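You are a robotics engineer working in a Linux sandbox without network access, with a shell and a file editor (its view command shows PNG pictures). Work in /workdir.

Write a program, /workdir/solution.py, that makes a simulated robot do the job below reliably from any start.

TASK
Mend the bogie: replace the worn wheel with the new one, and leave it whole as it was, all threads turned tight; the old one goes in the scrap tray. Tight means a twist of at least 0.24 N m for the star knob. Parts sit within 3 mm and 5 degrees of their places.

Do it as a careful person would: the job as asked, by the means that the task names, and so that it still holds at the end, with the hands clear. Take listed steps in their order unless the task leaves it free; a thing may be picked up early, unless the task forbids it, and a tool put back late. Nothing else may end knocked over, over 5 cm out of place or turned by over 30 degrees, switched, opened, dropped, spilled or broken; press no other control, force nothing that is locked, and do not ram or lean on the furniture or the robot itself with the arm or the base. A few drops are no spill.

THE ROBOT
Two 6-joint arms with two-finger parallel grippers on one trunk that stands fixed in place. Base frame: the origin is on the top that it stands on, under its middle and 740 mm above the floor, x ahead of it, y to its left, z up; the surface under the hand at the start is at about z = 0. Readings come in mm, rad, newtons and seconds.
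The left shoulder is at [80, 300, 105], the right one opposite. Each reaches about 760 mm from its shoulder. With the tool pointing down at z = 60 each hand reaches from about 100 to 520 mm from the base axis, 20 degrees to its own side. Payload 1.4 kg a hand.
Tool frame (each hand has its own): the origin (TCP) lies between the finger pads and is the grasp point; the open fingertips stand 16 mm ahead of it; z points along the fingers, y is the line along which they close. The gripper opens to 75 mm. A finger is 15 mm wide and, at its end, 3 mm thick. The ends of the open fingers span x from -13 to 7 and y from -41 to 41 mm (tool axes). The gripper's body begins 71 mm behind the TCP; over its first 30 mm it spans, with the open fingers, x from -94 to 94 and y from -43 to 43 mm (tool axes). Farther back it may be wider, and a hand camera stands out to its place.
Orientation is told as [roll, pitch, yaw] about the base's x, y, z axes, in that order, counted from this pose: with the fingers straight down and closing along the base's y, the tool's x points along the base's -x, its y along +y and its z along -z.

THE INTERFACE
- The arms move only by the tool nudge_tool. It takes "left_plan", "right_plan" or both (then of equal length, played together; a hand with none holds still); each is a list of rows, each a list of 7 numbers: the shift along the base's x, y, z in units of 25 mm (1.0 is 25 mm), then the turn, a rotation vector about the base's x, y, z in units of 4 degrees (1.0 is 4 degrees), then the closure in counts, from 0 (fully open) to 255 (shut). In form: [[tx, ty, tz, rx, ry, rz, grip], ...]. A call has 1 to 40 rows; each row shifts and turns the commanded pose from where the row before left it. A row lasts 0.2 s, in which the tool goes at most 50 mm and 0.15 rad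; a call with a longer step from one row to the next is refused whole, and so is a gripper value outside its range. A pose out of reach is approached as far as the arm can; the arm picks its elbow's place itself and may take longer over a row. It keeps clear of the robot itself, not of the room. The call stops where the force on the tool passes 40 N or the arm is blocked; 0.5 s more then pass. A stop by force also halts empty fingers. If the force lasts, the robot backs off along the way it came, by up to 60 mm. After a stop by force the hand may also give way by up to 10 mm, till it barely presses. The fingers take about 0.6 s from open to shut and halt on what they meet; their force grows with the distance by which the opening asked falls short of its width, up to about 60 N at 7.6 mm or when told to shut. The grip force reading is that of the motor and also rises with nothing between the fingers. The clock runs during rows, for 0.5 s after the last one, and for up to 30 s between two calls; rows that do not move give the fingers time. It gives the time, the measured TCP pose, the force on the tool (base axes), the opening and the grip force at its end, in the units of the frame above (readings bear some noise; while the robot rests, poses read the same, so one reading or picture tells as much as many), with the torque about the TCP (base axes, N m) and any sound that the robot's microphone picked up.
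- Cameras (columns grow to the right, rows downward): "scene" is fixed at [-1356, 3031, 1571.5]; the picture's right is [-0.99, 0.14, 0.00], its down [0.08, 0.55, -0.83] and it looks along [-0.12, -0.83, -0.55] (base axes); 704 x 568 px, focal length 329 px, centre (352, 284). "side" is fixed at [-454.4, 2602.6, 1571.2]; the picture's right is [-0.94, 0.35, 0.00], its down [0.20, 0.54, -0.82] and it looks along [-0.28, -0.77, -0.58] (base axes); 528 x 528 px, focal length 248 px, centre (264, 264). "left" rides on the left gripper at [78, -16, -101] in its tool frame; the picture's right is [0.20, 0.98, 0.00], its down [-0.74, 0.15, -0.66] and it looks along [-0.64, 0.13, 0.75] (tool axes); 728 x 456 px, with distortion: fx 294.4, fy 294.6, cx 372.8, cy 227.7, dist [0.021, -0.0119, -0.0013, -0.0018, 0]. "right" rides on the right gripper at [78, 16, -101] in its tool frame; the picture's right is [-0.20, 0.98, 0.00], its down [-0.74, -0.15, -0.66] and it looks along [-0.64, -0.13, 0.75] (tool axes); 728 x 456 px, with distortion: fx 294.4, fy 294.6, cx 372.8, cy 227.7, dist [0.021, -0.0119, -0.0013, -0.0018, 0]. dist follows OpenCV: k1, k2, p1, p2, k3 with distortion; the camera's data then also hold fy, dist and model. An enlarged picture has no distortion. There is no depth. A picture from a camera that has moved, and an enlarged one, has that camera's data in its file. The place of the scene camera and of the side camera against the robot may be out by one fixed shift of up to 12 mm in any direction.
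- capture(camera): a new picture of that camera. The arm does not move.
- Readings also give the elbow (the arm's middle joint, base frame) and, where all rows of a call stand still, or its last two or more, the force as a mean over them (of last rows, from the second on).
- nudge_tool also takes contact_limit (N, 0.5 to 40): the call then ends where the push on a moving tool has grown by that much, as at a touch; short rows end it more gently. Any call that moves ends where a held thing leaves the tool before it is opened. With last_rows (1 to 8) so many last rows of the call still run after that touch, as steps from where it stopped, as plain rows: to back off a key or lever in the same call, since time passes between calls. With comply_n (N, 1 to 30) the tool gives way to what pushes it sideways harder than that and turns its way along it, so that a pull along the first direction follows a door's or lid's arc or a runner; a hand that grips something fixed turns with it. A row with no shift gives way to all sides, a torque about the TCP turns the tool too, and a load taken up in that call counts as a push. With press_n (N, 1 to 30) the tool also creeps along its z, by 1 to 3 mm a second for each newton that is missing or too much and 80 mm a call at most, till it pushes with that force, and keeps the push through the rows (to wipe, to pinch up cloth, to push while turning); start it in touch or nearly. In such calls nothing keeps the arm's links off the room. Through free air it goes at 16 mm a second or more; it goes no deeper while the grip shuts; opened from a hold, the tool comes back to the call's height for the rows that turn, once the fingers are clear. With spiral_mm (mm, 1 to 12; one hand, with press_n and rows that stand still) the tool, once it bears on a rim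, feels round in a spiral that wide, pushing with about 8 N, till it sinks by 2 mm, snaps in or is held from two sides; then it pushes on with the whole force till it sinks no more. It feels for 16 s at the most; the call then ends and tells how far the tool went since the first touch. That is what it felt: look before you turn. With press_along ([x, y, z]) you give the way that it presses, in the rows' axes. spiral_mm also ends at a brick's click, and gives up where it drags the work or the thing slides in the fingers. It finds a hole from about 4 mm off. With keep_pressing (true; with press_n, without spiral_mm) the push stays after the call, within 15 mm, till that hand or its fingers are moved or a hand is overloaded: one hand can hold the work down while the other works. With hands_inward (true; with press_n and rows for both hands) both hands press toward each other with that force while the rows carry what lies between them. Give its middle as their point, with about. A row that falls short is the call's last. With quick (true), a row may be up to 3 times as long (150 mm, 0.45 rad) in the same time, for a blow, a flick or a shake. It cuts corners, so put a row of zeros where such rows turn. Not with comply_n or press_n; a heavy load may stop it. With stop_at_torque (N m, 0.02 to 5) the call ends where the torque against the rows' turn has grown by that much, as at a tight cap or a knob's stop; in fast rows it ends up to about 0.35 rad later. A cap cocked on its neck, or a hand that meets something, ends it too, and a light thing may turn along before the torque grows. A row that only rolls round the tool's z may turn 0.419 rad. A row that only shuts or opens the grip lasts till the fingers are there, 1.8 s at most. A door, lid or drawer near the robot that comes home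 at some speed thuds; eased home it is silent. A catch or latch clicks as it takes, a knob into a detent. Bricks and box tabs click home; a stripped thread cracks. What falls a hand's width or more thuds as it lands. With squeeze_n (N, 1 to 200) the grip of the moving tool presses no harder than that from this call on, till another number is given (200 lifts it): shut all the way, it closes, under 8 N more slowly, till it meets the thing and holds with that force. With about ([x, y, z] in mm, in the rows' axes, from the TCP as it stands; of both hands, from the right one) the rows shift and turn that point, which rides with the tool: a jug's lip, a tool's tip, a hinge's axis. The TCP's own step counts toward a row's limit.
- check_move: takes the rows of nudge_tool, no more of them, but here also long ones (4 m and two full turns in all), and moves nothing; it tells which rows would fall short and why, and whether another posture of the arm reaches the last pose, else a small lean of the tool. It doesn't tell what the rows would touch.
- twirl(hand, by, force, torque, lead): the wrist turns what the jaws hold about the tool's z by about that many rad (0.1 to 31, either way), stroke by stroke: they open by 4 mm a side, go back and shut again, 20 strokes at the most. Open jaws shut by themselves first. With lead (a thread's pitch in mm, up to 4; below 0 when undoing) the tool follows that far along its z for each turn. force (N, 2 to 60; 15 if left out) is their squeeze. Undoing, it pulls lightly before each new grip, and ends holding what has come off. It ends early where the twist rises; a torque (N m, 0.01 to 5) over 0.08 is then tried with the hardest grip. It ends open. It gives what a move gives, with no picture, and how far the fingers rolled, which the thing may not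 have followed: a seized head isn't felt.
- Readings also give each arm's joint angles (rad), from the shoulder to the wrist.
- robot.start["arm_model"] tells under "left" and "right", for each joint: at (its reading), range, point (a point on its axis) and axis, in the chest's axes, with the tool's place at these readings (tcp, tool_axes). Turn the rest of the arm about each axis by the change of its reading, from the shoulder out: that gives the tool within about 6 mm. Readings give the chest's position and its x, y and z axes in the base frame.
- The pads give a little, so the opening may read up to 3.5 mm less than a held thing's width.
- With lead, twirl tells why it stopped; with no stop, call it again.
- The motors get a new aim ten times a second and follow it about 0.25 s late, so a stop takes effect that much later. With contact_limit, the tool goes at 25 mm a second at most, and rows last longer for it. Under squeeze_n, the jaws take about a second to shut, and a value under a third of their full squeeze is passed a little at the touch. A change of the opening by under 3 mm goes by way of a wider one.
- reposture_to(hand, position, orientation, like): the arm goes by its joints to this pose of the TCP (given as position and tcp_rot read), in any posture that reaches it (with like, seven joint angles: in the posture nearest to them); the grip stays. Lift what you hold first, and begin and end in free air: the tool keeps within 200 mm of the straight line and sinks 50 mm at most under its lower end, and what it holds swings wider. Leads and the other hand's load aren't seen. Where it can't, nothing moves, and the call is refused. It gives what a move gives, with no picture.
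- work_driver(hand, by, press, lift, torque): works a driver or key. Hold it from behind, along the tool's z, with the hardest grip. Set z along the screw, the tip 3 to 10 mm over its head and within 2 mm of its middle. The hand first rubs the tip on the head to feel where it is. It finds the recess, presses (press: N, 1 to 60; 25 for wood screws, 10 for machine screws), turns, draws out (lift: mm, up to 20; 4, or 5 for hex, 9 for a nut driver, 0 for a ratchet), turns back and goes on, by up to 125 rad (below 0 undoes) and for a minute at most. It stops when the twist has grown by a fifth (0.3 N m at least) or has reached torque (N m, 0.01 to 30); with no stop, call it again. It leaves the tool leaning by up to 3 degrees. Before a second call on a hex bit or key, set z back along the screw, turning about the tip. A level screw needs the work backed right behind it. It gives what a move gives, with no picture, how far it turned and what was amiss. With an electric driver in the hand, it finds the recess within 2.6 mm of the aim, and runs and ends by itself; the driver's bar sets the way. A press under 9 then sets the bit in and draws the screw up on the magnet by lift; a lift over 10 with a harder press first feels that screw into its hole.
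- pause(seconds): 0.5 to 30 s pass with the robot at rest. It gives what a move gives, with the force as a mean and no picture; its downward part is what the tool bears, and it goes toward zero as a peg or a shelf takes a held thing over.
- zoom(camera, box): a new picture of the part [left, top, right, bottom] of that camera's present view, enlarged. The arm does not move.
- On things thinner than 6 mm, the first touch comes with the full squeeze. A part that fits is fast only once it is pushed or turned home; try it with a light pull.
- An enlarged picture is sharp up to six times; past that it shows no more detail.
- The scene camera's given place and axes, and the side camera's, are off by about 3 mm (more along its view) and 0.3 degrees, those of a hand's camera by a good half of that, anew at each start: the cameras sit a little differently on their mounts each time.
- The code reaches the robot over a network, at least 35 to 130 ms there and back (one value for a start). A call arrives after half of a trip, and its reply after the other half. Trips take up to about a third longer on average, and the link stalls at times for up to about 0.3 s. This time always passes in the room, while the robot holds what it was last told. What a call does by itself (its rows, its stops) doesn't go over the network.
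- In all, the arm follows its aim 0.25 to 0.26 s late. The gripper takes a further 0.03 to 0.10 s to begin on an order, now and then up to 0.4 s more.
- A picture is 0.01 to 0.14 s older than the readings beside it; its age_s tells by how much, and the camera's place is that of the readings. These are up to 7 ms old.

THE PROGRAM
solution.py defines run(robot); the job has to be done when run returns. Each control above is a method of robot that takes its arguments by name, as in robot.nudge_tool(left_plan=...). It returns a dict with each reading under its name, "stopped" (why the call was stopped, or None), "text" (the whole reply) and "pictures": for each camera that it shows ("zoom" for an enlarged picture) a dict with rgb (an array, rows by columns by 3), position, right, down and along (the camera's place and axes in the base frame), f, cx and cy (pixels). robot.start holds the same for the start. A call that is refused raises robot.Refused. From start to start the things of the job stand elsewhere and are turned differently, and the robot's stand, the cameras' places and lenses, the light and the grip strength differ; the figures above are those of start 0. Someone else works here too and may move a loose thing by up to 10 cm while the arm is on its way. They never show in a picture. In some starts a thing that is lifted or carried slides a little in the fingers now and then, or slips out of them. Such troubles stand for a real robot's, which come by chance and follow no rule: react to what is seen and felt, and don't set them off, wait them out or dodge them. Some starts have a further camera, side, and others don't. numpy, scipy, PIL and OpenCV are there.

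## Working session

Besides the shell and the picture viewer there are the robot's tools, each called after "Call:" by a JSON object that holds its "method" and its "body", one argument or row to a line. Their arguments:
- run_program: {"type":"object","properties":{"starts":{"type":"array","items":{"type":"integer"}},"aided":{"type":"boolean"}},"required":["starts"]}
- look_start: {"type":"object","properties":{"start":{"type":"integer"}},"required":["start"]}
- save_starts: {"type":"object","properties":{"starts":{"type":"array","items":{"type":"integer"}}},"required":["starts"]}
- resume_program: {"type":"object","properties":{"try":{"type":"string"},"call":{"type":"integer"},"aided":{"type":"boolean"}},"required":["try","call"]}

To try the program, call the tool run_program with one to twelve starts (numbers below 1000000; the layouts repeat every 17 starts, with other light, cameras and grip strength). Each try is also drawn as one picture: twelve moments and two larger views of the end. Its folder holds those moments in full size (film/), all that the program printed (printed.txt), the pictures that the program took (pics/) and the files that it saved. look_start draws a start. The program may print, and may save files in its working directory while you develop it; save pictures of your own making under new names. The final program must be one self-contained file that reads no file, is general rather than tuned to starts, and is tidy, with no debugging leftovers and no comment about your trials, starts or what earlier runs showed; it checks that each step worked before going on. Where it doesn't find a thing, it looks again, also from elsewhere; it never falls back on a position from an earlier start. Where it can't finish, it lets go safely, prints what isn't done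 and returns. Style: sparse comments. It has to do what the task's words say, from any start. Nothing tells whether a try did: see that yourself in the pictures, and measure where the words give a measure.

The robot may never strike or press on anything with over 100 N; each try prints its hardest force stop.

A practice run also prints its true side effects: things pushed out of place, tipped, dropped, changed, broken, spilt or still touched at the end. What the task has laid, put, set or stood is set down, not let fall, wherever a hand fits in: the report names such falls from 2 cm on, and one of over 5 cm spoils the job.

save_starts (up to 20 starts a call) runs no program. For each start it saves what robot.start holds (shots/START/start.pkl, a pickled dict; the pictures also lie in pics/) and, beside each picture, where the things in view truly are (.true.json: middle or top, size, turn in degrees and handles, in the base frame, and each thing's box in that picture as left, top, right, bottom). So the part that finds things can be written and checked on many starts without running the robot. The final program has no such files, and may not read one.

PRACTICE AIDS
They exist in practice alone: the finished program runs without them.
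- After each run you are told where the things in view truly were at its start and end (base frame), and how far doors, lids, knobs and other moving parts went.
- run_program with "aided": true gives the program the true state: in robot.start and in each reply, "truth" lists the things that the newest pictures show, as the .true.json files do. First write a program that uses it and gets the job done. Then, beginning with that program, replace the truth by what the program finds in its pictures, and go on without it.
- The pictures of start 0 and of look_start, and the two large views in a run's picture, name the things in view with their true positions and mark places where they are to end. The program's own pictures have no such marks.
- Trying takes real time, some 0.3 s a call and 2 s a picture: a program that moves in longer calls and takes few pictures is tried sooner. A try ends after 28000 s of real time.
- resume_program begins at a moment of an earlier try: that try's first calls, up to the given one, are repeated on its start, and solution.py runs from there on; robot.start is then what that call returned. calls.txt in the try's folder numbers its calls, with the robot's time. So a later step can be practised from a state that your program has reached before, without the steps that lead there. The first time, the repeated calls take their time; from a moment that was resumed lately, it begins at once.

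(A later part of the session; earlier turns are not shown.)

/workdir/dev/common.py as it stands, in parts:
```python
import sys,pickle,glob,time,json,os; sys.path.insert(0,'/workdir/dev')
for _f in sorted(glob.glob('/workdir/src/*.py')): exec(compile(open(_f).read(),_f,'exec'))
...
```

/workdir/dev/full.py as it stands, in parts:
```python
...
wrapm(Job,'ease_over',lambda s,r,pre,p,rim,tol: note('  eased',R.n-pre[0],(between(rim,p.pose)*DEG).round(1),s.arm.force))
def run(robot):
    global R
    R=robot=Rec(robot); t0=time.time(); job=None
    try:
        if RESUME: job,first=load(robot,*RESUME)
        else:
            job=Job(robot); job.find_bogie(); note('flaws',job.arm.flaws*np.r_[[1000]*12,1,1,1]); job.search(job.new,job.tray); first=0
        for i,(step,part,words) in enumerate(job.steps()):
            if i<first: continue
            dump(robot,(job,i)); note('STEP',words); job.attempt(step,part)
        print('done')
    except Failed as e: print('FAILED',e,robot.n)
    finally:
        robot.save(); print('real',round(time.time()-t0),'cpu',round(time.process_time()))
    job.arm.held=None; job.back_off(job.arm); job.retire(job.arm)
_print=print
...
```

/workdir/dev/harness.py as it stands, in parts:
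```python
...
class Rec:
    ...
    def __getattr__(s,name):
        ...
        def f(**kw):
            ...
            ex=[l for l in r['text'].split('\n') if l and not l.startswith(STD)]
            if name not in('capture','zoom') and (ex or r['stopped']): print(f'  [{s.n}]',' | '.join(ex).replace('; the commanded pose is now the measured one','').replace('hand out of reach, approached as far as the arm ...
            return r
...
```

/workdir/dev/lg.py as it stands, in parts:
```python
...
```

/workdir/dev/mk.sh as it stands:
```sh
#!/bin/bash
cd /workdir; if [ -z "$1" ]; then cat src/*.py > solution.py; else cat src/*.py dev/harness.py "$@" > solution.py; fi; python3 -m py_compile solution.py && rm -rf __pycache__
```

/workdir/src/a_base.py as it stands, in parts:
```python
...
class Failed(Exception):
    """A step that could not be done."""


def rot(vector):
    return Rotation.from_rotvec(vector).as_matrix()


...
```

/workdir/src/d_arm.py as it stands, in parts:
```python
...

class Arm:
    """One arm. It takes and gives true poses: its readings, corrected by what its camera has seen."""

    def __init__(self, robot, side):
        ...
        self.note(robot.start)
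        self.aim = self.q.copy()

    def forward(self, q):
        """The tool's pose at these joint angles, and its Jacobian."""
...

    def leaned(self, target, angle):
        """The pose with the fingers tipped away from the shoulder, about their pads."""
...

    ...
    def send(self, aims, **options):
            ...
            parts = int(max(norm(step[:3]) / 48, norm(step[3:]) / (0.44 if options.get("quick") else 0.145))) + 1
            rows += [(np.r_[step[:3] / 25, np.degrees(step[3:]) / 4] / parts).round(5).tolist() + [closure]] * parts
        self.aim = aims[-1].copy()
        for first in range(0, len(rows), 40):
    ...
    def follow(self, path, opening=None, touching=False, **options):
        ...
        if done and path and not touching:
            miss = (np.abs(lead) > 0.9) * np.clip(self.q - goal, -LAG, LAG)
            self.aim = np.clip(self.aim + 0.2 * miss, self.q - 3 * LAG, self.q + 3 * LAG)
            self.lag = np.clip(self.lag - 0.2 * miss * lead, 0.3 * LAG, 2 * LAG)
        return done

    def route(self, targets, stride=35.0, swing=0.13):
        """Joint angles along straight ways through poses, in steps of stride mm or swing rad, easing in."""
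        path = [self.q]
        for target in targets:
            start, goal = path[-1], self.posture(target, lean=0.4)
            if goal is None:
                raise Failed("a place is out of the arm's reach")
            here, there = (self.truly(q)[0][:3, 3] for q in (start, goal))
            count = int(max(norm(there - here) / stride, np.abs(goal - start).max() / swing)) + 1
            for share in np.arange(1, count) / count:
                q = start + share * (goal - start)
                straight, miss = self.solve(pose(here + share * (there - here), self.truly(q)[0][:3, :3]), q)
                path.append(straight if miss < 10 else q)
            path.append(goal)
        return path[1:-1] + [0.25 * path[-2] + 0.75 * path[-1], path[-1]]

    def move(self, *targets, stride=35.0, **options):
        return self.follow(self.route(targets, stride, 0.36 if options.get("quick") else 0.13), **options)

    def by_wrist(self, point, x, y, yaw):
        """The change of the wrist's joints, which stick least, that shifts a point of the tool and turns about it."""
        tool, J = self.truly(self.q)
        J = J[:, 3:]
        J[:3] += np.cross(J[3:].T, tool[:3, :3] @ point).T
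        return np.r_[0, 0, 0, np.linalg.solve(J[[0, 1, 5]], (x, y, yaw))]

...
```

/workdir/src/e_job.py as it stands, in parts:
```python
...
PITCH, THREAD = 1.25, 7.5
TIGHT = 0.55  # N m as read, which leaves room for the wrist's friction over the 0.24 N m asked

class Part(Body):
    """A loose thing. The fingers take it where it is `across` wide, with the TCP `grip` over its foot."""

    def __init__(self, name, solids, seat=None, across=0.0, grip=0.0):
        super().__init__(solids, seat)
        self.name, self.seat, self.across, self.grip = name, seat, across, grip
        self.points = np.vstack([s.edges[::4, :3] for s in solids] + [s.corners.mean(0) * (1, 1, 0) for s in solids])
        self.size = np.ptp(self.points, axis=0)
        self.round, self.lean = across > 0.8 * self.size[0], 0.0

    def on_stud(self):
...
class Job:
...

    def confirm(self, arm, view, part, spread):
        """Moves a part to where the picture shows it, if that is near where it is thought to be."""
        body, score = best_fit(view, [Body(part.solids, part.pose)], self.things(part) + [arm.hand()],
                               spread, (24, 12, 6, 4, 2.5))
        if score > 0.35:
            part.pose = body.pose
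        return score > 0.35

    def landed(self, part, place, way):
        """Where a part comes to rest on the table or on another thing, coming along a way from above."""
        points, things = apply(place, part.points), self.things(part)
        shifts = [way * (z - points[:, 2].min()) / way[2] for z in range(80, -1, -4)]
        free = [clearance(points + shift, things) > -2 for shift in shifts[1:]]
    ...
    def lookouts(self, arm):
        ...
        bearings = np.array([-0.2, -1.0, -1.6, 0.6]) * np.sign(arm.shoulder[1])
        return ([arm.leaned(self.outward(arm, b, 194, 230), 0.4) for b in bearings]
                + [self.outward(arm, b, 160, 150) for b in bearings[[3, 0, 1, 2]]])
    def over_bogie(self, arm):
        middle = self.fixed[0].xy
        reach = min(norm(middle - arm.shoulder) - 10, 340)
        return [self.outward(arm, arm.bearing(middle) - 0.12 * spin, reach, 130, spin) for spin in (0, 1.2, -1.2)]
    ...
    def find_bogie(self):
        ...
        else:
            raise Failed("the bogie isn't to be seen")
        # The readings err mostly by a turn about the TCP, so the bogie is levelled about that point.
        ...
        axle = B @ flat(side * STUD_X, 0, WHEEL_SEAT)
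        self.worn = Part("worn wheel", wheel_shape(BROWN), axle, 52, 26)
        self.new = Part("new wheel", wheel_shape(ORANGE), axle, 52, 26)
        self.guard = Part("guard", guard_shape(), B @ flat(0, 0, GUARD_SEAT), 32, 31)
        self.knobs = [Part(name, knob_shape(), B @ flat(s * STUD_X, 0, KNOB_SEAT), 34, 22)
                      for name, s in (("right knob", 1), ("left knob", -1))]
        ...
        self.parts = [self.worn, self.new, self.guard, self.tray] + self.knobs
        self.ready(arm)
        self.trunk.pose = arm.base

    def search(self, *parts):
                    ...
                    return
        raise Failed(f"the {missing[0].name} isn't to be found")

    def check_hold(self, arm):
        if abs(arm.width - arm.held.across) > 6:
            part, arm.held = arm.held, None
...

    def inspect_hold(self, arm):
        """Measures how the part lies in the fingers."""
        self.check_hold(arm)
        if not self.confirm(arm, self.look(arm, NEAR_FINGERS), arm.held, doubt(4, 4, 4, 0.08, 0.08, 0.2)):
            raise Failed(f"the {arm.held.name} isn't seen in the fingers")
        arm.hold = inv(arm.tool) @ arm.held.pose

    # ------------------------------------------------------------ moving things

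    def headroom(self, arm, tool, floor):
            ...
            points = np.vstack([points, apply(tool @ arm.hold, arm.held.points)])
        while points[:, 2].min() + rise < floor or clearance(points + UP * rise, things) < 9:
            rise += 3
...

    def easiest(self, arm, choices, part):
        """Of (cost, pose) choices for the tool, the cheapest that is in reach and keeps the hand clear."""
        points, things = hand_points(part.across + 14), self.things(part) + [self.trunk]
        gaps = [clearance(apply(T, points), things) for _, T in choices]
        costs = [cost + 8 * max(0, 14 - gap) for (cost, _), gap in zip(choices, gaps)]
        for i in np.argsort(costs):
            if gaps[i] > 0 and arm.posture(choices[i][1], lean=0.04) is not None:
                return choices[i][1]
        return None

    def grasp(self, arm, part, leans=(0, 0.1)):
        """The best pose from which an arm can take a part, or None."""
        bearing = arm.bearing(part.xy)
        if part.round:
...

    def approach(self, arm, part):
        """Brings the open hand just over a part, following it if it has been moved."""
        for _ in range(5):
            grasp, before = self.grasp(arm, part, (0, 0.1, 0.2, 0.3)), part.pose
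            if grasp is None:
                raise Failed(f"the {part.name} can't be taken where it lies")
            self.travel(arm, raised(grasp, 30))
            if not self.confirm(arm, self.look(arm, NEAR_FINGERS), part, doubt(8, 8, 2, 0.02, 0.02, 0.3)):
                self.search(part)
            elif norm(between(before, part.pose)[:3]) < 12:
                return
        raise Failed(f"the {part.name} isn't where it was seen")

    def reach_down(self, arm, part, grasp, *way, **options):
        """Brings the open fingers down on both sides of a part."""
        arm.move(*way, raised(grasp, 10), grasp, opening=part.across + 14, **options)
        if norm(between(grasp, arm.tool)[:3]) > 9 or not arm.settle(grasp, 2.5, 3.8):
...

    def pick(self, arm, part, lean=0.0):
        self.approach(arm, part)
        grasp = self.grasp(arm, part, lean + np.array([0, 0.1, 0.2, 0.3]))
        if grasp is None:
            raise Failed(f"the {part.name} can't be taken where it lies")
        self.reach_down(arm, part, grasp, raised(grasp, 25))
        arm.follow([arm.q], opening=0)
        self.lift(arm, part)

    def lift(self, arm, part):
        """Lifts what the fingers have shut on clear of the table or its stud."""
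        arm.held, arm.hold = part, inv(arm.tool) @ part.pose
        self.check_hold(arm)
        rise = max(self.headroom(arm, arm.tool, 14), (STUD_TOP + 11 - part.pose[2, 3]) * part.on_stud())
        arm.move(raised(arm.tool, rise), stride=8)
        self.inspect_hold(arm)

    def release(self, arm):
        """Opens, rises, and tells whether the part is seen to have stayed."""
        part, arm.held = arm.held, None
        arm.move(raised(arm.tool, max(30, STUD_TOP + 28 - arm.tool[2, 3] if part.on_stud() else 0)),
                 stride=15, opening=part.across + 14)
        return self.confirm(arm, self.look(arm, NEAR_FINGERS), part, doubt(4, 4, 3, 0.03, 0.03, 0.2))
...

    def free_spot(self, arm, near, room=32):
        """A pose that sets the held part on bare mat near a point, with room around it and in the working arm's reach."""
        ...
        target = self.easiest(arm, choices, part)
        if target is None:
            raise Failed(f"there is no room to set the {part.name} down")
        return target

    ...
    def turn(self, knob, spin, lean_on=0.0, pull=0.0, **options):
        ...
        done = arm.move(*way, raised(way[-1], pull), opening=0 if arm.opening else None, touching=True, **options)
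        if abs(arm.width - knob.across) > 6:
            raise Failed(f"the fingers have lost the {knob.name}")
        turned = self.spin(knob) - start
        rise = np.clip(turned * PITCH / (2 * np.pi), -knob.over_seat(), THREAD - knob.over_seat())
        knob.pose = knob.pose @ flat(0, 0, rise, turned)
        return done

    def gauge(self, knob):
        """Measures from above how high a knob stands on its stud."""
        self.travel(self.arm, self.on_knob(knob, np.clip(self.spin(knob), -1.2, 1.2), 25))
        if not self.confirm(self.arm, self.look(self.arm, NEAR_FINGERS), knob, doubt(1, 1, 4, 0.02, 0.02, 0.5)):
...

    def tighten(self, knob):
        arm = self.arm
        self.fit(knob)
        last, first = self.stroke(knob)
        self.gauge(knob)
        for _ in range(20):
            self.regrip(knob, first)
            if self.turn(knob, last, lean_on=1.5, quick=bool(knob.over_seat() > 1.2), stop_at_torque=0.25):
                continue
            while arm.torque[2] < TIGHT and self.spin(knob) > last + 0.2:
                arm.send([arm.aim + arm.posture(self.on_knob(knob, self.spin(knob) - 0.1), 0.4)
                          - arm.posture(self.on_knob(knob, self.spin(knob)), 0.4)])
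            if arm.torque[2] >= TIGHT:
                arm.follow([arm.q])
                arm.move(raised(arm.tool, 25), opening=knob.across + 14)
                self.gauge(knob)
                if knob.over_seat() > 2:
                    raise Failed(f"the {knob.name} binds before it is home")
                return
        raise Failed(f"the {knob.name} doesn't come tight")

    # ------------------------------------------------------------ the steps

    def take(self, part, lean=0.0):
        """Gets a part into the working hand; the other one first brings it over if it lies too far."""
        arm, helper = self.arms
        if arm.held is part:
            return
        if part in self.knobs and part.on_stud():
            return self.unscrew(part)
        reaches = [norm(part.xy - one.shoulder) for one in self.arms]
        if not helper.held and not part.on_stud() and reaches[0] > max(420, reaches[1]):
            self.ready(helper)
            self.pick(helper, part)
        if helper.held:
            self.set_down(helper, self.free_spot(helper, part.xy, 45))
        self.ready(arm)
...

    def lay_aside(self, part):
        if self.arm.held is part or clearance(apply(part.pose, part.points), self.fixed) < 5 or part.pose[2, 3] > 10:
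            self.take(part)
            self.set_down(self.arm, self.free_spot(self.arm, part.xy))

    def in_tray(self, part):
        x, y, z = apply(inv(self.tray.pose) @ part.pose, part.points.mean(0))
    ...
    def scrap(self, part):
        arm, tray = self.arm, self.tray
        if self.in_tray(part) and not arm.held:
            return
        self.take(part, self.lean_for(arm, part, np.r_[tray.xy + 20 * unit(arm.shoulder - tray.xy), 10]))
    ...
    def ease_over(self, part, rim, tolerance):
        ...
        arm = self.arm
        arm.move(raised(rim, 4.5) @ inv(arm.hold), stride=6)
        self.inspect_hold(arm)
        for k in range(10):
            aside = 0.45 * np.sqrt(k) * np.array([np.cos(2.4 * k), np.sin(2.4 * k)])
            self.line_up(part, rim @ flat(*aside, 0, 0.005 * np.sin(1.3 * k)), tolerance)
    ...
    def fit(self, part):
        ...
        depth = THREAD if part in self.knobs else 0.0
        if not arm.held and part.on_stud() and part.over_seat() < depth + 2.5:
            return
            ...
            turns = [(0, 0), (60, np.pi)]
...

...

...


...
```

View /workdir/pics/a.png

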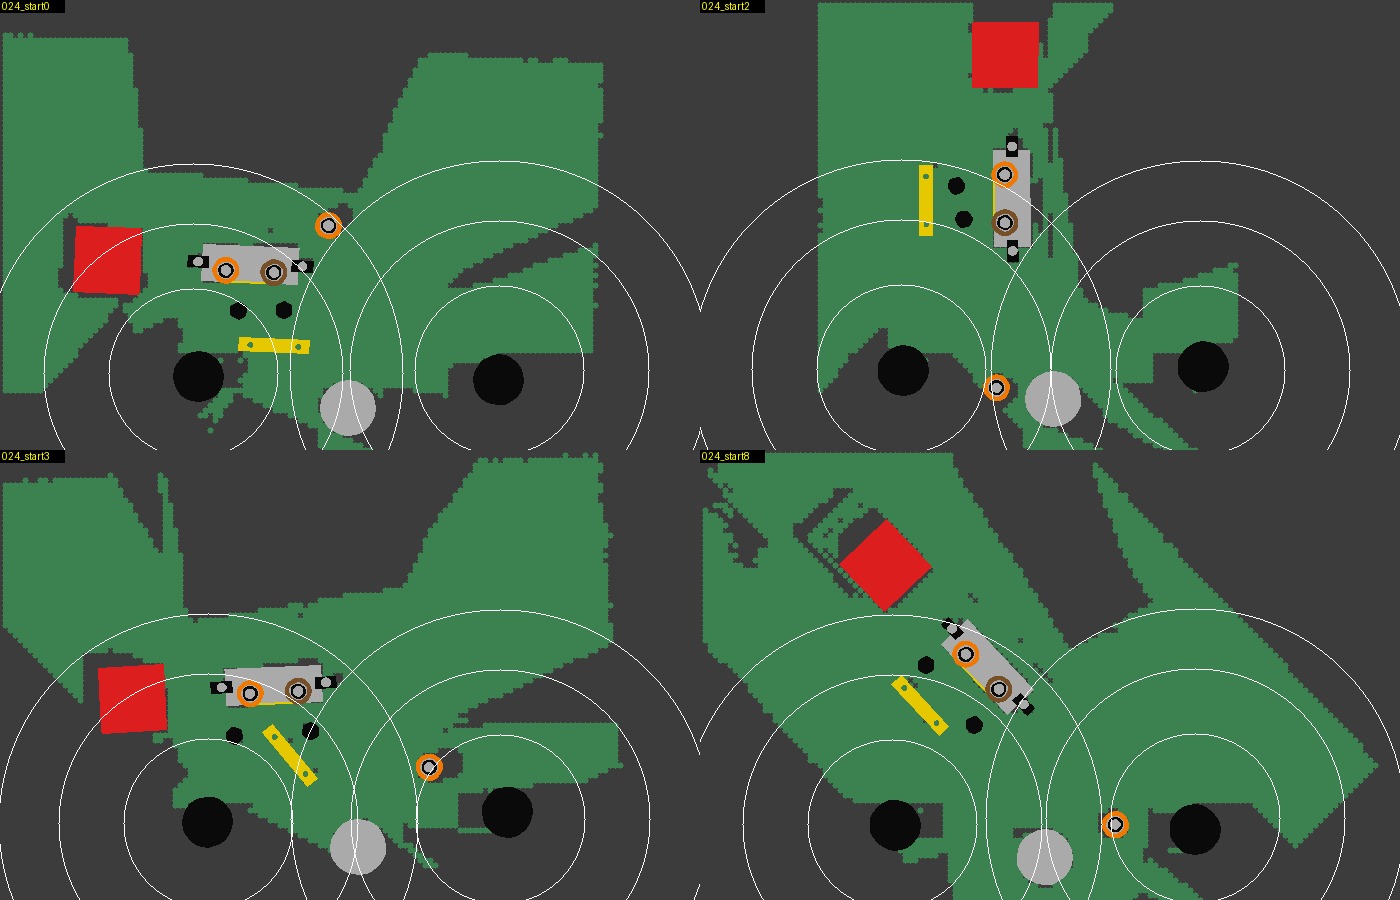

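```bash
cd /workdir && export OMP_NUM_THREADS=1; grep -A60 'STEP screw the right' runs/024_start8/trace.txt | grep -E 'turn|STEP|confirm' | cut -c1-200 | head -40; python3 -c "
import pickle
o=pickle.load(open('runs/025_start0/cm.pkl','rb'))
print(set(t[3] for t in o if 'row 1' not in t[3] and 'body' not in t[3]))"; python3 dev/lg.py 024_start3 200 208
```

```text
207 STEP screw the right knob tight
209   confirm right knob True (0.69, 0.83, 1) [247.8 153.1   0.6] yaw -38.4 tilt 0.5 [([251.0, 149.0, 9.0], -37.0, 0)]
222   confirm right knob True (0.56, 0.71, 1) [247.1 152.8   0.4] yaw -38.7 tilt 0.2 [([251.0, 149.0, 9.0], -37.0, 0)]
229   confirm right knob True (0.69, 0.85, 1) [255.9 151.2  14.3] yaw -38.3 tilt 2.6 [([259.0, 149.0, 23.0], -36.0, 2)]
232   confirm right knob True (0.79, 0.91, 1) [323.2  98.4  76. ] yaw -25.4 tilt 1.8 [([328.0, 97.0, 85.0], -24.0, 1)]
236   confirm right knob True (0.78, 0.9, 1) [321.9 102.4  79.7] yaw -26.3 tilt 2.3 [([326.0, 101.0, 88.0], -25.0, 2)]
240   confirm right knob True (0.54, 0.67, 1) [321.4 102.3  69.4] yaw -27.1 tilt 1.2 [([326.0, 101.0, 78.0], -25.0, 0)]
242   confirm right knob True (0.67, 0.8, 1) [321.4 102.4  69.5] yaw -27.0 tilt 1.2 [([326.0, 101.0, 78.0], -25.0, 0)]
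246 turn True 504.1 over 6.67 spin -2.02 [ 2.2  2.  -2.9  0.2  0.2  0. ] [ 0.2 -0.4  0.7] 0.07 32.1 [([326.0, 101.0, 77.0], 100.0, 0)]
250 turn True 514.7 over 5.85 spin -2.0 [ 1.9  1.6 -1.5  0.6 -0.  -0. ] [0.8 0.2 1. ] 0.07 31.9 [([326.0, 101.0, 76.0], -136.0, 0)]
255 turn True 525.9 over 5.03 spin -2.01 [ 1.8  1.5  1.4  0.1 -0.1  0. ] [ 0.8 -0.3  2.4] 0.09 32.1 [([326.0, 101.0, 76.0], -14.0, 0)]
258 turn True 536.8 over 4.2 spin -2.01 [ 0.4  0.7 -1.3  0.2  0.8  0. ] [ 0.  -1.2  0.6] 0.1 32.2 [([326.0, 101.0, 75.0], 106.0, 0)]
260 turn True 546.4 over 3.38 spin -2.01 [ 1.3  1.4 -1.2  0.5  0.5  0. ] [ 0.  -1.6  0.7] 0.06 32.2 [([326.0, 101.0, 74.0], -134.0, 0)]
262 turn True 554.8 over 2.56 spin -2.02 [1.6 1.3 0.6 0.4 0.3 0. ] [ 0.4 -2.   1.1] 0.06 32.2 [([326.0, 101.0, 73.0], -13.0, 0)]
264 turn True 563.2 over 1.73 spin -2.01 [ 1.6  1.5  0.8  0.3 -0.2 -0. ] [ 0.5 -1.9  0.8] 0.06 32.4 [([326.0, 101.0, 72.0], 108.0, 0)]
266 turn True 571.6 over 0.91 spin -2.02 [ 1.5  1.3  1.2  0.5  0.1 -0. ] [-0.2 -0.9  1.7] 0.03 32.5 [([326.0, 101.0, 71.0], -131.0, 0)]
269 turn True 586.5 over 0.08 spin -2.03 [ 1.6  1.6  0.5  0.5 -0.  -0. ] [ 1.2 -3.3  3.3] 0.1 32.7 [([326.0, 101.0, 71.0], -10.0, 0)]
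271 turn False 593.5 over 0.0 spin 1.49 [-1.  -1.2 -0.2 -0.3  0.5  0. ] [1.6 0.7 2.5] -0.4 32.9 [([326.0, 101.0, 70.0], -47.0, 0)]
278   confirm right knob True (0.48, 0.61, 1) [321.3 101.9  61.6] yaw -55.5 tilt 0.0 [([326.0, 101.0, 70.0], -54.0, 0)]
278 STEP screw the left knob tight
280   confirm left knob True (0.72, 0.87, 1) [369.7 247.6  -0.7] yaw -32.2 tilt 1.0 [([370.0, 247.0, 9.0], -31.0, 0)]
285   confirm left knob True (0.72, 0.89, 1) [370.3 248.7  11.6] yaw -30.8 tilt 1.3 [([370.0, 249.0, 21.0], -29.0, 1)]
288   confirm left knob True (0.66, 0.81, 1) [391.5 170.2  80.1] yaw -31.4 tilt 0.4 [([394.0, 171.0, 89.0], -30.0, 1)]
292   confirm left knob True (0.65, 0.8, 1) [390.6 168.2  79.9] yaw -30.5 tilt 0.2 [([393.0, 169.0, 89.0], -29.0, 1)]
307   confirm left knob True (0.63, 0.78, 1) [392.2 167.   79.7] yaw -29.0 tilt 0.2 [([395.0, 168.0, 89.0], -28.0, 1)]
311   confirm left knob True (0.63, 0.78, 1) [391.7 167.7  79.7] yaw -28.7 tilt 0.2 [([394.0, 169.0, 89.0], -27.0, 1)]
315   confirm left knob True (0.57, 0.7, 1) [391.3 168.1  69.3] yaw -31.1 tilt 0.3 [([394.0, 169.0, 78.0], -29.0, 0)]
317   confirm left knob True (0.54, 0.66, 1) [391.3 168.1  69.2] yaw -30.9 tilt 0.4 [([394.0, 169.0, 78.0], -29.0, 0)]
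319 turn True 645.7 over 6.39 spin -2.01 [ 0.9  1.8  0.3  0.2 -0.2  0. ] [ 1.8 -1.4  1.5] 0.09 32.2 [([394.0, 169.0, 77.0], 91.0, 0)]
321 turn True 655.1 over 5.56 spin -2.0 [ 0.9  1.8 -0.9  0.4  0.1 -0. ] [ 1.7 -1.   1.1] 0.07 32.2 [([394.0, 169.0, 76.0], -148.0, 0)]
{'every row is in reach'}
200 nudge_tool 2 {'quick': False, 'stop_at_torque': 0.25} 480.2 [309.9, 111.9, 79.7] [0.754, 0.108, 1.887, 1.162, 1.532, -1.991] [2.8, -4.2, 2.9] 0.16 32.7 
201 nudge_tool 19 {'quick': True} 484.8 [311.0, 102.5, 83.4] [0.518, 0.124, 1.864, 1.162, 1.531, 1.972] [0.3, 0.3, 2.4] -0.02 47.6 
202 nudge_tool 40 {'quick': False, 'stop_at_torque': 0.25} 486.9 [310.5, 102.5, 83.9] [0.51, 0.166, 1.815, 1.175, 1.531, 1.714] [0.7, 0.1, 0.7] -0.14 32.7 stopped in row 5 (left hand): the torque grew by the amount asked; the commanded pose is now the measured one
203 nudge_tool 1 {} 487.7 [310.3, 102.6, 83.9] [0.51, 0.166, 1.815, 1.173, 1.531, 1.703] [-1.8, -0.7, -1.7] 0.35 32.7 
204 nudge_tool 1 {} 488.5 [309.9, 102.4, 84.2] [0.51, 0.18, 1.799, 1.176, 1.531, 1.616] [-4.2, 0.8, -1.3] 0.55 32.7 
205 nudge_tool 1 {} 489.3 [310.5, 102.9, 84.1] [0.508, 0.18, 1.798, 1.176, 1.531, 1.609] [1.6, -1.5, 0.4] -0.27 32.7 
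206 nudge_tool 3 {} 490.7 [310.2, 102.5, 108.3] [0.508, 0.166, 1.719, 1.269, 1.529, 1.634] [-0.5, 0.3, -2.2] -0.01 47.6 
207 nudge_tool 6 {'quick': True} 492.5 [307.4, 104.5, 109.2] [0.52, 0.243, 1.625, 1.3, 1.532, 1.176] [-3.3, 1.8, -1.6] 0.03 47.6 
208 zoom
```

```bash
cd /workdir && cp -r src src_024 && cat > /tmp/e1.py <<'E'
import sys; sys.path.insert(0,'/workdir/dev')
from ed import *
sub(A,'''    """A step that could not be done."""
''','''    """A step that could not be done."""


class Lost(Failed):
    """A thing that no look has found."""
''')
# ---- arm
sub(D,'''class Arm:
''','''def row(step, closure):
    return np.r_[step[:3] / 25, np.degrees(step[3:]) / 4].round(5).tolist() + [closure]


class Arm:
''')
sub(D,'''        self.aim = self.q.copy()

    def forward''','''        self.aim, self.aim_known = self.q.copy(), np.zeros(6, bool)

    def forward''')
sub(D,'''            rows += [(np.r_[step[:3] / 25, np.degrees(step[3:]) / 4] / parts).round(5).tolist() + [closure]] * parts
''','''            rows += [row(step / parts, closure)] * parts
''')
sub(D,'''                self.aim = self.q.copy()
                return False
''','''                self.aim, self.aim_known = self.q.copy(), np.zeros(6, bool)
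                return False
''')
sub(D,'''            miss = (np.abs(lead) > 0.9) * np.clip(self.q - goal, -LAG, LAG)
            self.aim = np.clip(self.aim + 0.2 * miss, self.q - 3 * LAG, self.q + 3 * LAG)
            self.lag = np.clip(self.lag - 0.2 * miss * lead, 0.3 * LAG, 2 * LAG)
''','''            moved = np.abs(lead) > 0.9
            miss = moved * np.where(self.aim_known, 0.2 * np.clip(self.q - goal, -LAG, LAG), self.q - goal)
            self.aim = np.clip(self.aim + miss, self.q - 3 * LAG, self.q + 3 * LAG)
            self.lag = np.clip(self.lag - miss * lead * self.aim_known, 0.3 * LAG, 2 * LAG)
            self.aim_known |= moved
''')
sub(D,'''    def leaned(self, target, angle):''','''    def reach(self, point):
        return norm(np.asarray(point)[..., :2] - self.shoulder)

    def outward(self, bearing, reach, z, spin=0.0):
        return fingers_down(self.shoulder + reach * np.array([np.cos(bearing), np.sin(bearing)]), z, bearing + spin)

    def leaned(self, target, angle):''')
meth(D,'route','''
    def route(self, targets, stride=35.0, swing=0.13):
        """Joint angles through poses, going round the shoulder in steps of stride mm or swing rad, and easing in."""
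        path = [self.q]
        for target in targets:
            start, goal = path[-1], self.posture(target, lean=0.4)
            if goal is None:
                raise Failed("a place is out of the arm's reach")
            here, there = (self.truly(q)[0][:3, 3] for q in (start, goal))
            ends = np.array([(self.bearing(point), self.reach(point), point[2]) for point in (here, there)])
            count = int(max(norm(there - here) / stride, np.abs(goal - start).max() / swing)) + 1
            for share in np.arange(1, count) / count:
                q, point = start + share * (goal - start), self.outward(*(1 - share, share) @ ends)[:3, 3]
                exact, miss = self.solve(pose(point, self.truly(q)[0][:3, :3]), q)
                path.append(exact if miss < 10 else q)
            path.append(goal)
        return path[1:-1] + [0.25 * path[-2] + 0.75 * path[-1], path[-1]]

    def clears_robot(self, *targets):
        """Whether the way through these poses, and a margin round its end, keeps the arm off the robot itself."""
        poses = [self.forward(q)[0] for q in [self.aim] + self.route(targets, 80, 0.8)[-36:]]
        poses += [shifted(poses[-1], rot(UP * angle) @ (8, 0, -4)) for angle in np.arange(4) * np.pi / 2]
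        rows = [row(between(a, b), 0) for a, b in zip(poses, poses[1:])]
        return "would meet" not in self.robot.check_move(**{f"{self.side}_plan": rows})["text"]
''')
# ---- job
sub(J,'TIGHT = 0.55 ','TIGHT = 0.6 ')
sub(J,'''    """A loose thing. The fingers take it where it is `across` wide, with the TCP `grip` over its foot."""

    def __init__(self, name, solids, seat=None, across=0.0, grip=0.0):
        super().__init__(solids, seat)
        self.name, self.seat, self.across, self.grip = name, seat, across, grip
''','''    """A loose thing. The fingers take it with the TCP `grip` over its foot, where it has these widths along x and y."""

    def __init__(self, name, solids, seat=None, widths=(0, 0), grip=0.0):
        super().__init__(solids, seat)
        self.name, self.seat, self.widths, self.grip = name, seat, widths, grip
''')
sub(J,'''        self.round, self.lean = across > 0.8 * self.size[0], 0.0
''','''        self.round, self.lean, self.free_thread = widths[0] == widths[1], 0.0, 0.0

    def across(self, tool):
        return self.widths[np.abs(tool[:3, 1] @ self.pose[:3, :2]).argmax()]
''')
sub(J,'axle, 52, 26)\n        self.new = Part("new wheel", wheel_shape(ORANGE), axle, 52, 26)','axle, (52, 52), 26)\n        self.new = Part("new wheel", wheel_shape(ORANGE), axle, (52, 52), 26)')
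sub(J,'GUARD_SEAT), 32, 31)','GUARD_SEAT), (32, 14), 31)')
sub(J,'KNOB_SEAT), 34, 22)','KNOB_SEAT), (34, 34), 22)')
meth(J,'confirm','''
    def confirm(self, arm, view, part, spread):
        """Moves a part to where the picture shows it, if that is near where it is thought to be."""
        turns = (0, 0.35, -0.35) if part in self.knobs and not arm.held else (0,)
        body, score = best_fit(view, [Body(part.solids, part.pose @ flat(0, 0, 0, turn)) for turn in turns],
                               self.things(part) + [arm.hand()], spread, (24, 12, 6, 4, 2.5))
        edge_on = abs(unit(view.camera[:3, 3] - part.pose[:3, 3]) @ part.pose[:3, 2]) < 0.55
        if score < (0.18 if edge_on else 0.35):
            return False
        part.pose = body.pose
        return True
''')
meth(J,'outward','')
s=open('/workdir/'+J).read().replace('self.outward(arm, ','arm.outward('); open('/workdir/'+J,'w').write(s)
sub(J,"min(norm(middle - arm.shoulder) - 10, 340)","min(arm.reach(middle) - 10, 340)")
sub(J,'''        self.ready(arm)
        self.trunk.pose = arm.base
''','''        # The leaflet stands behind the bogie, so an arm that would come from there stays at rest.
        self.arms = [one for one in self.arms if one is arm or apply(inv(B), np.r_[one.shoulder, 0])[1] < 200]
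        self.ready(arm)
        self.trunk.pose = arm.base
''')
sub(J,'''raise Failed(f"the {missing[0].name} isn't to be found")''','''raise Lost(f"the {missing[0].name} isn't to be found")''')
sub(J,'''raise Failed("the bogie isn't to be seen")''','''raise Lost("the bogie isn't to be found")''')
sub(J,"abs(arm.width - arm.held.across) > 6","abs(arm.width - arm.held.across(arm.tool)) > 6")
meth(J,'inspect_hold','''
    def inspect_hold(self, arm):
        """Measures how the part lies in the fingers, and tells whether it is seen there."""
        self.check_hold(arm)
        seen = self.confirm(arm, self.look(arm, NEAR_FINGERS), arm.held, doubt(4, 4, 4, 0.08, 0.08, 0.2))
        arm.hold = inv(arm.tool) @ arm.held.pose
        return seen
''')
sub(J,"clearance(points + UP * rise, things) < 9:","clearance(points + UP * rise, things) < (11 if arm.held else 17):")
meth(J,'travel','''
    def way(self, arm, target):
        """Poses that lead to a target: straight up, over all things between, and straight down."""
        poses = [arm.tool] + [arm.truly(q)[0] for q in arm.route([target], 25, 0.3)]
        floor = (45 if arm.held else 100) * (norm(between(arm.tool, target)[:2]) > 40)
        rises = [self.headroom(arm, T, floor) for T in poses]
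        cruise = max([T[2, 3] + rise for T, rise in zip(poses, rises) if rise], default=0)
        poses = [raised(T, max(0, cruise - T[2, 3])) for T in poses]
        return poses[:1] + poses + poses[-1:] + [target]

    def travel(self, arm, target):
        arrived = arm.move(*self.way(arm, target), quick=arm.held is None)
        if arm.held:
            self.check_hold(arm)
        if not arrived:
            raise Failed("the arm was stopped on its way")
''')
meth(J,'easiest','''
    def easiest(self, arm, choices, part):
        """Of (cost, pose) choices for the tool, the cheapest that is in reach and keeps the hand and the arm clear."""
        points, things = hand_points(part.widths[0] + 14), self.things(part) + [self.trunk]
        gaps = [clearance(apply(T, points), things) for _, T in choices]
        costs = [cost + 8 * max(0, 14 - gap) for (cost, _), gap in zip(choices, gaps)]
        for i in np.argsort(costs):
            target = choices[i][1]
            if (gaps[i] > 0 and arm.posture(target, lean=0.04) is not None
                    and arm.clears_robot(*self.way(arm, raised(target, 25)), target)):
                return target
        raise Failed(f"the hand can't get to where the {part.name} is or has to go")
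''')
meth(J,'grasp','''
    def grasp(self, arm, part, least_lean=0.0):
        """The best pose from which an arm can take a part."""
        if part.round:
            yaws = [(10 * abs(spin), arm.bearing(part.xy) + spin) for spin in np.linspace(-1.8, 1.8, 13)]
        else:
            yaws = [(cost, yaw_of(part.pose) + k * np.pi / 2) for k, cost in enumerate((400, 0, 400, 60))]
        upright = [(cost, fingers_down(part.xy, part.pose[2, 3] + part.grip, yaw) @ pose((2, 0, 0))) for cost, yaw in yaws]
        return self.easiest(arm, [(cost * (1 + 20 * lean) + 300 * lean, arm.leaned(T, lean))
                                  for cost, T in upright for lean in least_lean + np.arange(4) / 10], part)
''')
meth(J,'approach','''
    def approach(self, arm, part):
        """Brings the open hand just over a part, following it if it has been moved."""
        for _ in range(5):
            before = part.pose
            self.travel(arm, raised(self.grasp(arm, part), 34))
            if not self.confirm(arm, self.look(arm, NEAR_FINGERS), part, doubt(8, 8, 2, 0.02, 0.02, 0.3)):
                self.search(part)
            elif norm(between(before, part.pose)[:3]) < 12:
                return
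        raise Failed(f"the {part.name} isn't where it was seen")
''')
sub(J,"grasp, opening=part.across + 14, **options)","grasp, opening=part.across(grasp) + 14, **options)")
meth(J,'pick','''
    def pick(self, arm, part, lean=0.0):
        self.approach(arm, part)
        grasp = self.grasp(arm, part, lean)
        self.reach_down(arm, part, grasp, raised(grasp, 25))
        arm.follow([arm.q], opening=0, touching=True)
        self.lift(arm, part)
''')
meth(J,'lift','''
    def lift(self, arm, part):
        """Lifts what the fingers have shut on clear of the table or its stud; lets go of what doesn't come."""
        arm.held, arm.hold = part, inv(arm.tool) @ part.pose
        self.check_hold(arm)
        rise = max(self.headroom(arm, arm.tool, 14), (STUD_TOP + 12 - part.pose[2, 3]) * part.on_stud())
        target = raised(arm.tool, rise)
        arm.move(target, stride=8, touching=True)
        if target[2, 3] - arm.tool[2, 3] > 9:
            arm.held = None
            raise Failed(f"the {part.name} doesn't come free")
        self.inspect_hold(arm)
''')
sub(J,"stride=15, opening=part.across + 14)","stride=15, opening=part.across(arm.tool) + 14)")
meth(J,'free_spot','''
    def free_spot(self, arm):
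        """A pose that sets the held part on bare mat, with room around it and well within the working arm's reach."""
        part, choices = arm.held, []
        things = self.things(part) + [self.trunk]
        spots = self.cells[self.bare & (apply(inv(self.fixed[0].pose), self.cells)[:, 1] < -40)]
        costs = 0.3 * norm(spots[:, :2] - part.xy) + np.maximum(0, 200 - norm(spots))
        for one in {arm, self.arm}:
            costs += 2 * np.maximum(0, np.abs(one.reach(spots) - 290) - 40)
        for i in np.argsort(costs):
            swing = wrap(arm.bearing(spots[i]) - yaw_of(arm.tool))
            for turn in [swing, swing - 0.9, swing + 0.9] if part.round else [0, swing / 2, swing]:
                place = flat(*spots[i], yaw_of(part.pose) + turn)
                room = clearance(apply(place, part.points), things)
                under = np.all(np.abs(apply(inv(place), self.cells)) < part.size / 2 + 10, axis=1)
                if room > 25 and self.bare[under].all():
                    cost = costs[i] + 15 * abs(turn - swing * part.round) + 4 * max(0, 45 - room)
                    choices.append((cost, place @ inv(arm.hold)))
            if len(choices) > 300:
                break
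        return self.easiest(arm, choices, part)
''')
sub(J,"abs(arm.width - knob.across) > 6","abs(arm.width - knob.widths[0]) > 6")
sub(J,'''        rise = np.clip(turned * PITCH / (2 * np.pi), -knob.over_seat(), THREAD - knob.over_seat())
        knob.pose = knob.pose @ flat(0, 0, rise, turned)
''','''        rise = turned * PITCH / (2 * np.pi)
        knob.pose = knob.pose @ flat(0, 0, np.clip(rise, -knob.over_seat(), THREAD - knob.over_seat()), turned)
        knob.free_thread += rise
''')
sub(J,"self.on_knob(knob, np.clip(self.spin(knob), -1.2, 1.2), 25))","self.on_knob(knob, np.clip(self.spin(knob), -1.2, 1.2), 29))")
meth(J,'tighten','''
    def tighten(self, knob):
        """Runs a knob down, fast only where its thread is known to be free, then twists it tight in small steps."""
        arm = self.arm
        self.fit(knob)
        last, first = self.stroke(knob)
        self.gauge(knob)
        for _ in range(20):
            self.regrip(knob, first)
            self.turn(knob, last, lean_on=1.5, quick=bool(knob.free_thread > 1.2), stop_at_torque=0.25)
            while arm.torque[2] < TIGHT and self.spin(knob) > last + 0.2:
                here, ahead = (arm.route([self.on_knob(knob, self.spin(knob) - by)])[-1] for by in (0, 0.1))
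                if not arm.send([arm.aim + ahead - here]):
                    raise Failed(f"the hand was stopped on the {knob.name}")
            if arm.torque[2] >= TIGHT:
                arm.move(raised(arm.tool, 29), opening=knob.widths[0] + 14)
                self.gauge(knob)
                if knob.over_seat() > 2:
                    raise Failed(f"the {knob.name} binds before it is home")
                return
        raise Failed(f"the {knob.name} doesn't come tight")
''')
meth(J,'take','''
    def take(self, part, lean=0.0):
        """Gets a part into the working hand; the other one first brings it over if it lies too far."""
        arm, helper = self.arm, self.arms[-1]
        if part in self.knobs and part.on_stud():
            return self.unscrew(part)
        if not part.on_stud() and arm.reach(part.xy) > max(420, helper.reach(part.xy)):
            self.ready(helper)
            self.pick(helper, part)
            self.set_down(helper, self.free_spot(helper))
        self.ready(arm)
        self.pick(arm, part, lean)
''')
meth(J,'lay_aside','''
    def lay_aside(self, part):
        if part.pose[2, 3] > 10 or clearance(apply(part.pose, part.points), self.fixed) < 5:
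            self.take(part)
            self.set_down(self.arm, self.free_spot(self.arm))
''')
sub(J,"        if self.in_tray(part) and not arm.held:\n","        if self.in_tray(part):\n")
sub(J,'''            if target is None:
                raise Failed("the scrap tray is out of reach")
''','')
sub(J,"        if not arm.held and part.on_stud() and part.over_seat() < depth + 2.5:","        if part.on_stud() and part.over_seat() < depth + 2.5:")
sub(J,'''        self.take(part)
        rim = raised''','''        self.take(part)
        if part.across(arm.tool) != part.widths[0]:
            raise Failed(f"the {part.name} has to be taken another way")
        rim = raised''')
sub(J,'''        if target is None:
            raise Failed(f"the {part.name} can't be brought over its place")
''','')
sub(J,"rim @ flat(0, 0, 11, turn)","rim @ flat(0, 0, 12, turn)")
sub(J,'''        arm.move(raised(rim, 4.5) @ inv(arm.hold), stride=6)
        self.inspect_hold(arm)
''','''        arm.move(raised(rim, 4.5) @ inv(arm.hold), stride=6)
        if not self.inspect_hold(arm):
            raise Failed(f"the {part.name} isn't seen in the fingers")
''')
sub(J,'''            raise Failed(f"the {part.name} doesn't go all the way down")
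''','''            raise Failed(f"the {part.name} doesn't go all the way down")
        part.free_thread = depth
''')
meth(J,'back_off','''
    def clear_hand(self, arm):
        """After a mishap, sets down what a hand holds and raises it."""
        if arm.held:
            self.lift(arm, arm.held)
            self.set_down(arm, self.free_spot(arm))
        if arm.tool[2, 3] < 105:
            arm.move(raised(arm.tool, 115 - arm.tool[2, 3]), stride=15, opening=np.clip(arm.width + 14, 48, WIDE_OPEN))
''')
meth(J,'attempt','''
    def attempt(self, step, part):
        for tries_left in range(5, -1, -1):
            try:
                if tries_left < 5:
                    for arm in self.arms:
                        self.clear_hand(arm)
                    self.search(part)
                return step(part)
            except Failed as error:
                if not tries_left or isinstance(error, Lost):
                    raise
                print(f"Trying again: {error}.")
''')
sub(J,'''for part in (self.new, self.guard)]
''','''for part in [self.new, self.guard] + self.knobs[::-1]]
''')
sub('dev/full.py',"job.back_off(job.arm)","job.clear_hand(job.arm)")
sub('dev/harness.py',"if name not in('capture','zoom') and (ex or r['stopped']):","if name not in('capture','zoom') and (ex or r['stopped']) and 'every row is' not in r['text'] and 'torque grew' not in r['text']:")
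E
python3 /tmp/e1.py && grep -n 'across\b' src/e_job.py | grep -v 'across(' ; python3 - <<'E'
import pickle
L=pickle.load(open('/workdir/runs/024_start3/log.pkl','rb'))
print([ (k) for k in L[0][3].keys()])
E
grep -n check_move runs/025_start0/calls.txt | head -2 | cut -c1-200
```

```text
['stopped', 'text', 'clock', 'left_position', 'left_tcp_rot', 'left_ft_force', 'left_ft_torque', 'left_width', 'left_gripper_force', 'left_joint angles', 'left_elbow', 'right_position', 'right_tcp_rot', 'right_ft_force', 'right_ft_torque', 'right_width', 'right_gripper_force', 'right_joint angles', 'right_elbow', "left joints allow a turn about the tool's z of", 'chest position', 'chest axes', 'truth', 'pictures', 'real']
2:2 2.5 s check_move
3:3 2.6 s check_move
```

```bash
cd /workdir && cat > /tmp/e2.py <<'E'
import sys; sys.path.insert(0,'/workdir/dev')
from ed import *
sub(J,'''for knob in self.knobs])

''','''for knob in self.knobs])

    def leave(self):
        """Ends with both hands empty and away from the work."""
        for arm in self.arms:
            for tries_left in range(2, -1, -1):
                try:
                    if arm.held and not tries_left:
                        drop = arm.held.pose[2, 3] - self.landed(arm.held, arm.held.pose, -UP)[2, 3]
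                        arm.move(raised(arm.tool, -max(drop, 0)), stride=5, touching=True)
                        self.release(arm)
                    self.clear_hand(arm)
                    if arm.calibrated:
                        self.retire(arm)
                    break
                except Failed as error:
                    print(f"While clearing the {arm.side} hand: {error}.")

''')
meth(J,'run','''
def run(robot):
    job, steps = Job(robot), []
    try:
        job.find_bogie()
        steps = job.steps()
        job.search(job.new, job.tray)
        while steps:
            job.attempt(*steps[0][:2])
            steps.pop(0)
        print("Done: the new wheel is in, both knobs are tight and the worn wheel is in the scrap tray.")
    except (Failed, robot.Refused) as error:
        print(f"Stopped: {error}. Not done:", "; ".join(words for _, _, words in steps) or "the whole job")
    job.leave()
''')
sub('dev/full.py',"job.arm.held=None; job.clear_hand(job.arm); job.retire(job.arm)","job.leave()")
E
python3 /tmp/e2.py && dev/mk.sh dev/full.py && export OMP_NUM_THREADS=1 && cat > dev/t16.py <<'E'
from common import *
# offline: spots chosen for parts laid aside
import map as M
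class CM:
    def check_move(s,**k): return {'text':''}
ims=[]
for run,n in (('024_start0',None),('024_start2',None),('024_start3',None),('024_start8',None)):
    n=min(int(f[-7:-4]) for f in glob.glob(f'/workdir/runs/{run}/s*.pkl'))
    job=state(run,n); arm=job.arm; arm.robot=CM()
    for p,w in zip(job.knobs+[job.guard],((34,34),(34,34),(32,14))):
        del p.across; p.widths=w
        t0=time.time()
        g=job.grasp(arm,p); t1=time.time(); arm.q=arm.posture(raised(g,30),0.4); arm.aim=arm.q; arm.held=p; arm.hold=inv(g)@p.pose; p.pose=arm.tool@arm.hold
        T=job.free_spot(arm); p.pose=T@arm.hold; arm.held=None
        print(run,p.name,p.xy,arm.reach(p.xy),t1-t0,time.time()-t1)
    ims.append(M.mapimg(job))
montage(ims,'pics/a.png',2,700,list('0238'))
E
python3 dev/t16.py; python3 dev/t8.py 0 16 2>&1 | tail -16
```

```text
024_start0 right knob [170.  90.] 252.52820237061715 0.17974638938903809 0.7076966762542725
024_start0 left knob [200.  20.] 328.491423552366 0.11419486999511719 1.0388715267181396
024_start0 guard [160. 580.] 287.8170853702436 0.0648798942565918 2.455806016921997
024_start2 right knob [350. 180.] 311.85321341287386 0.1129004955291748 0.6450309753417969
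024_start2 left knob [390. 250.] 331.80895850482756 0.22832798957824707 0.8902785778045654
024_start2 guard [390. 330.] 329.5537678435473 0.19568467140197754 1.6371431350708008
024_start3 right knob [230. 100.] 254.95966374585046 0.1162266731262207 0.7237503528594971
024_start3 left knob [230.  20.] 317.4928686503323 0.0956721305847168 1.0177040100097656
024_start3 guard [160.  80.] 230.013840073373 0.07544517517089844 2.5253422260284424
024_start8 right knob [240. 150.] 250.91173319257848 0.14002418518066406 0.6607205867767334
024_start8 left knob [350. 250.] 305.5421756552173 0.08494067192077637 0.7718167304992676
024_start8 guard [310. 320.] 258.42349572320774 0.05991840362548828 1.7981133460998535
0 -  0.47/1/5/3.9  0.55/1/11/3.6  -  0.23/1/18/4.0  0.78/1/11/3.6  0.78/1/4/3.8  -
1 -  0.74/1/4/2.9  0.24/1/6/3.2  -  -  0.80/1/7/3.4  0.74/1/3/3.2  0.48/1/2/3.2
2 -  0.73/1/4/1.4  0.73/1/2/1.4  -  0.65/1/5/1.1  -  0.02/-1/602/154.8  -
3 -  0.74/1/3/4.6  0.77/1/8/4.5  -  0.31/1/14/3.8  0.09/-1/539/143.6  0.61/1/2/4.9  -
4 0.07/1/617/148.2  0.81/1/5/1.0  0.76/1/5/0.8  -  0.41/1/7/0.8  0.20/1/349/179.6  0.72/1/3/1.1  0.13/-1/272/4.1
5 -  0.75/1/2/3.1  0.80/1/6/3.5  0.21/1/10/4.1  0.70/1/9/4.2  0.76/1/5/3.7  0.77/1/2/3.2  -
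6 0.08/1/605/175.3  0.75/1/3/3.0  0.75/1/7/2.9  0.21/1/6/3.3  0.54/1/10/2.1  0.07/1/603/142.0  0.63/1/2/2.8  -
7 -  0.81/1/2/3.3  0.77/1/2/3.3  0.01/-1/464/142.5  0.52/1/6/3.0  -  0.71/1/3/3.2  -
8 -  0.84/1/10/2.9  0.77/1/15/3.2  -  -  0.55/1/14/3.1  -  -
9 -  0.58/1/4/2.2  0.50/1/8/1.7  -  0.23/1/12/2.8  0.73/1/8/2.1  0.79/1/4/2.3  -
10 -  0.79/1/6/2.0  0.83/1/5/2.2  0.14/1/5/2.3  0.62/1/4/2.0  0.75/1/5/1.9  0.74/1/6/2.0  -
11 0.02/1/367/137.1  0.76/1/8/5.2  0.62/1/10/5.0  -  -  0.78/1/10/4.8  0.73/1/7/4.9  0.55/1/7/4.8
12 0.09/-1/639/36.8  0.78/1/10/3.8  0.74/1/14/3.7  -  0.03/1/33/7.9  0.72/1/13/3.8  0.72/1/6/3.7  0.25/1/566/176.2
13 -  -  0.33/1/13/4.4  -  0.41/1/22/3.7  0.79/1/14/4.5  0.76/1/4/4.5  -
14 -  0.73/1/11/4.5  0.30/1/21/4.2  -  -  0.66/1/18/4.5  0.69/1/6/4.5  0.49/1/12/4.2
15 0.16/1/526/172.7  0.81/1/11/4.4  0.58/1/20/4.3  -  -  0.75/1/20/4.3  0.77/1/6/4.6  0.10/1/485/130.8
```

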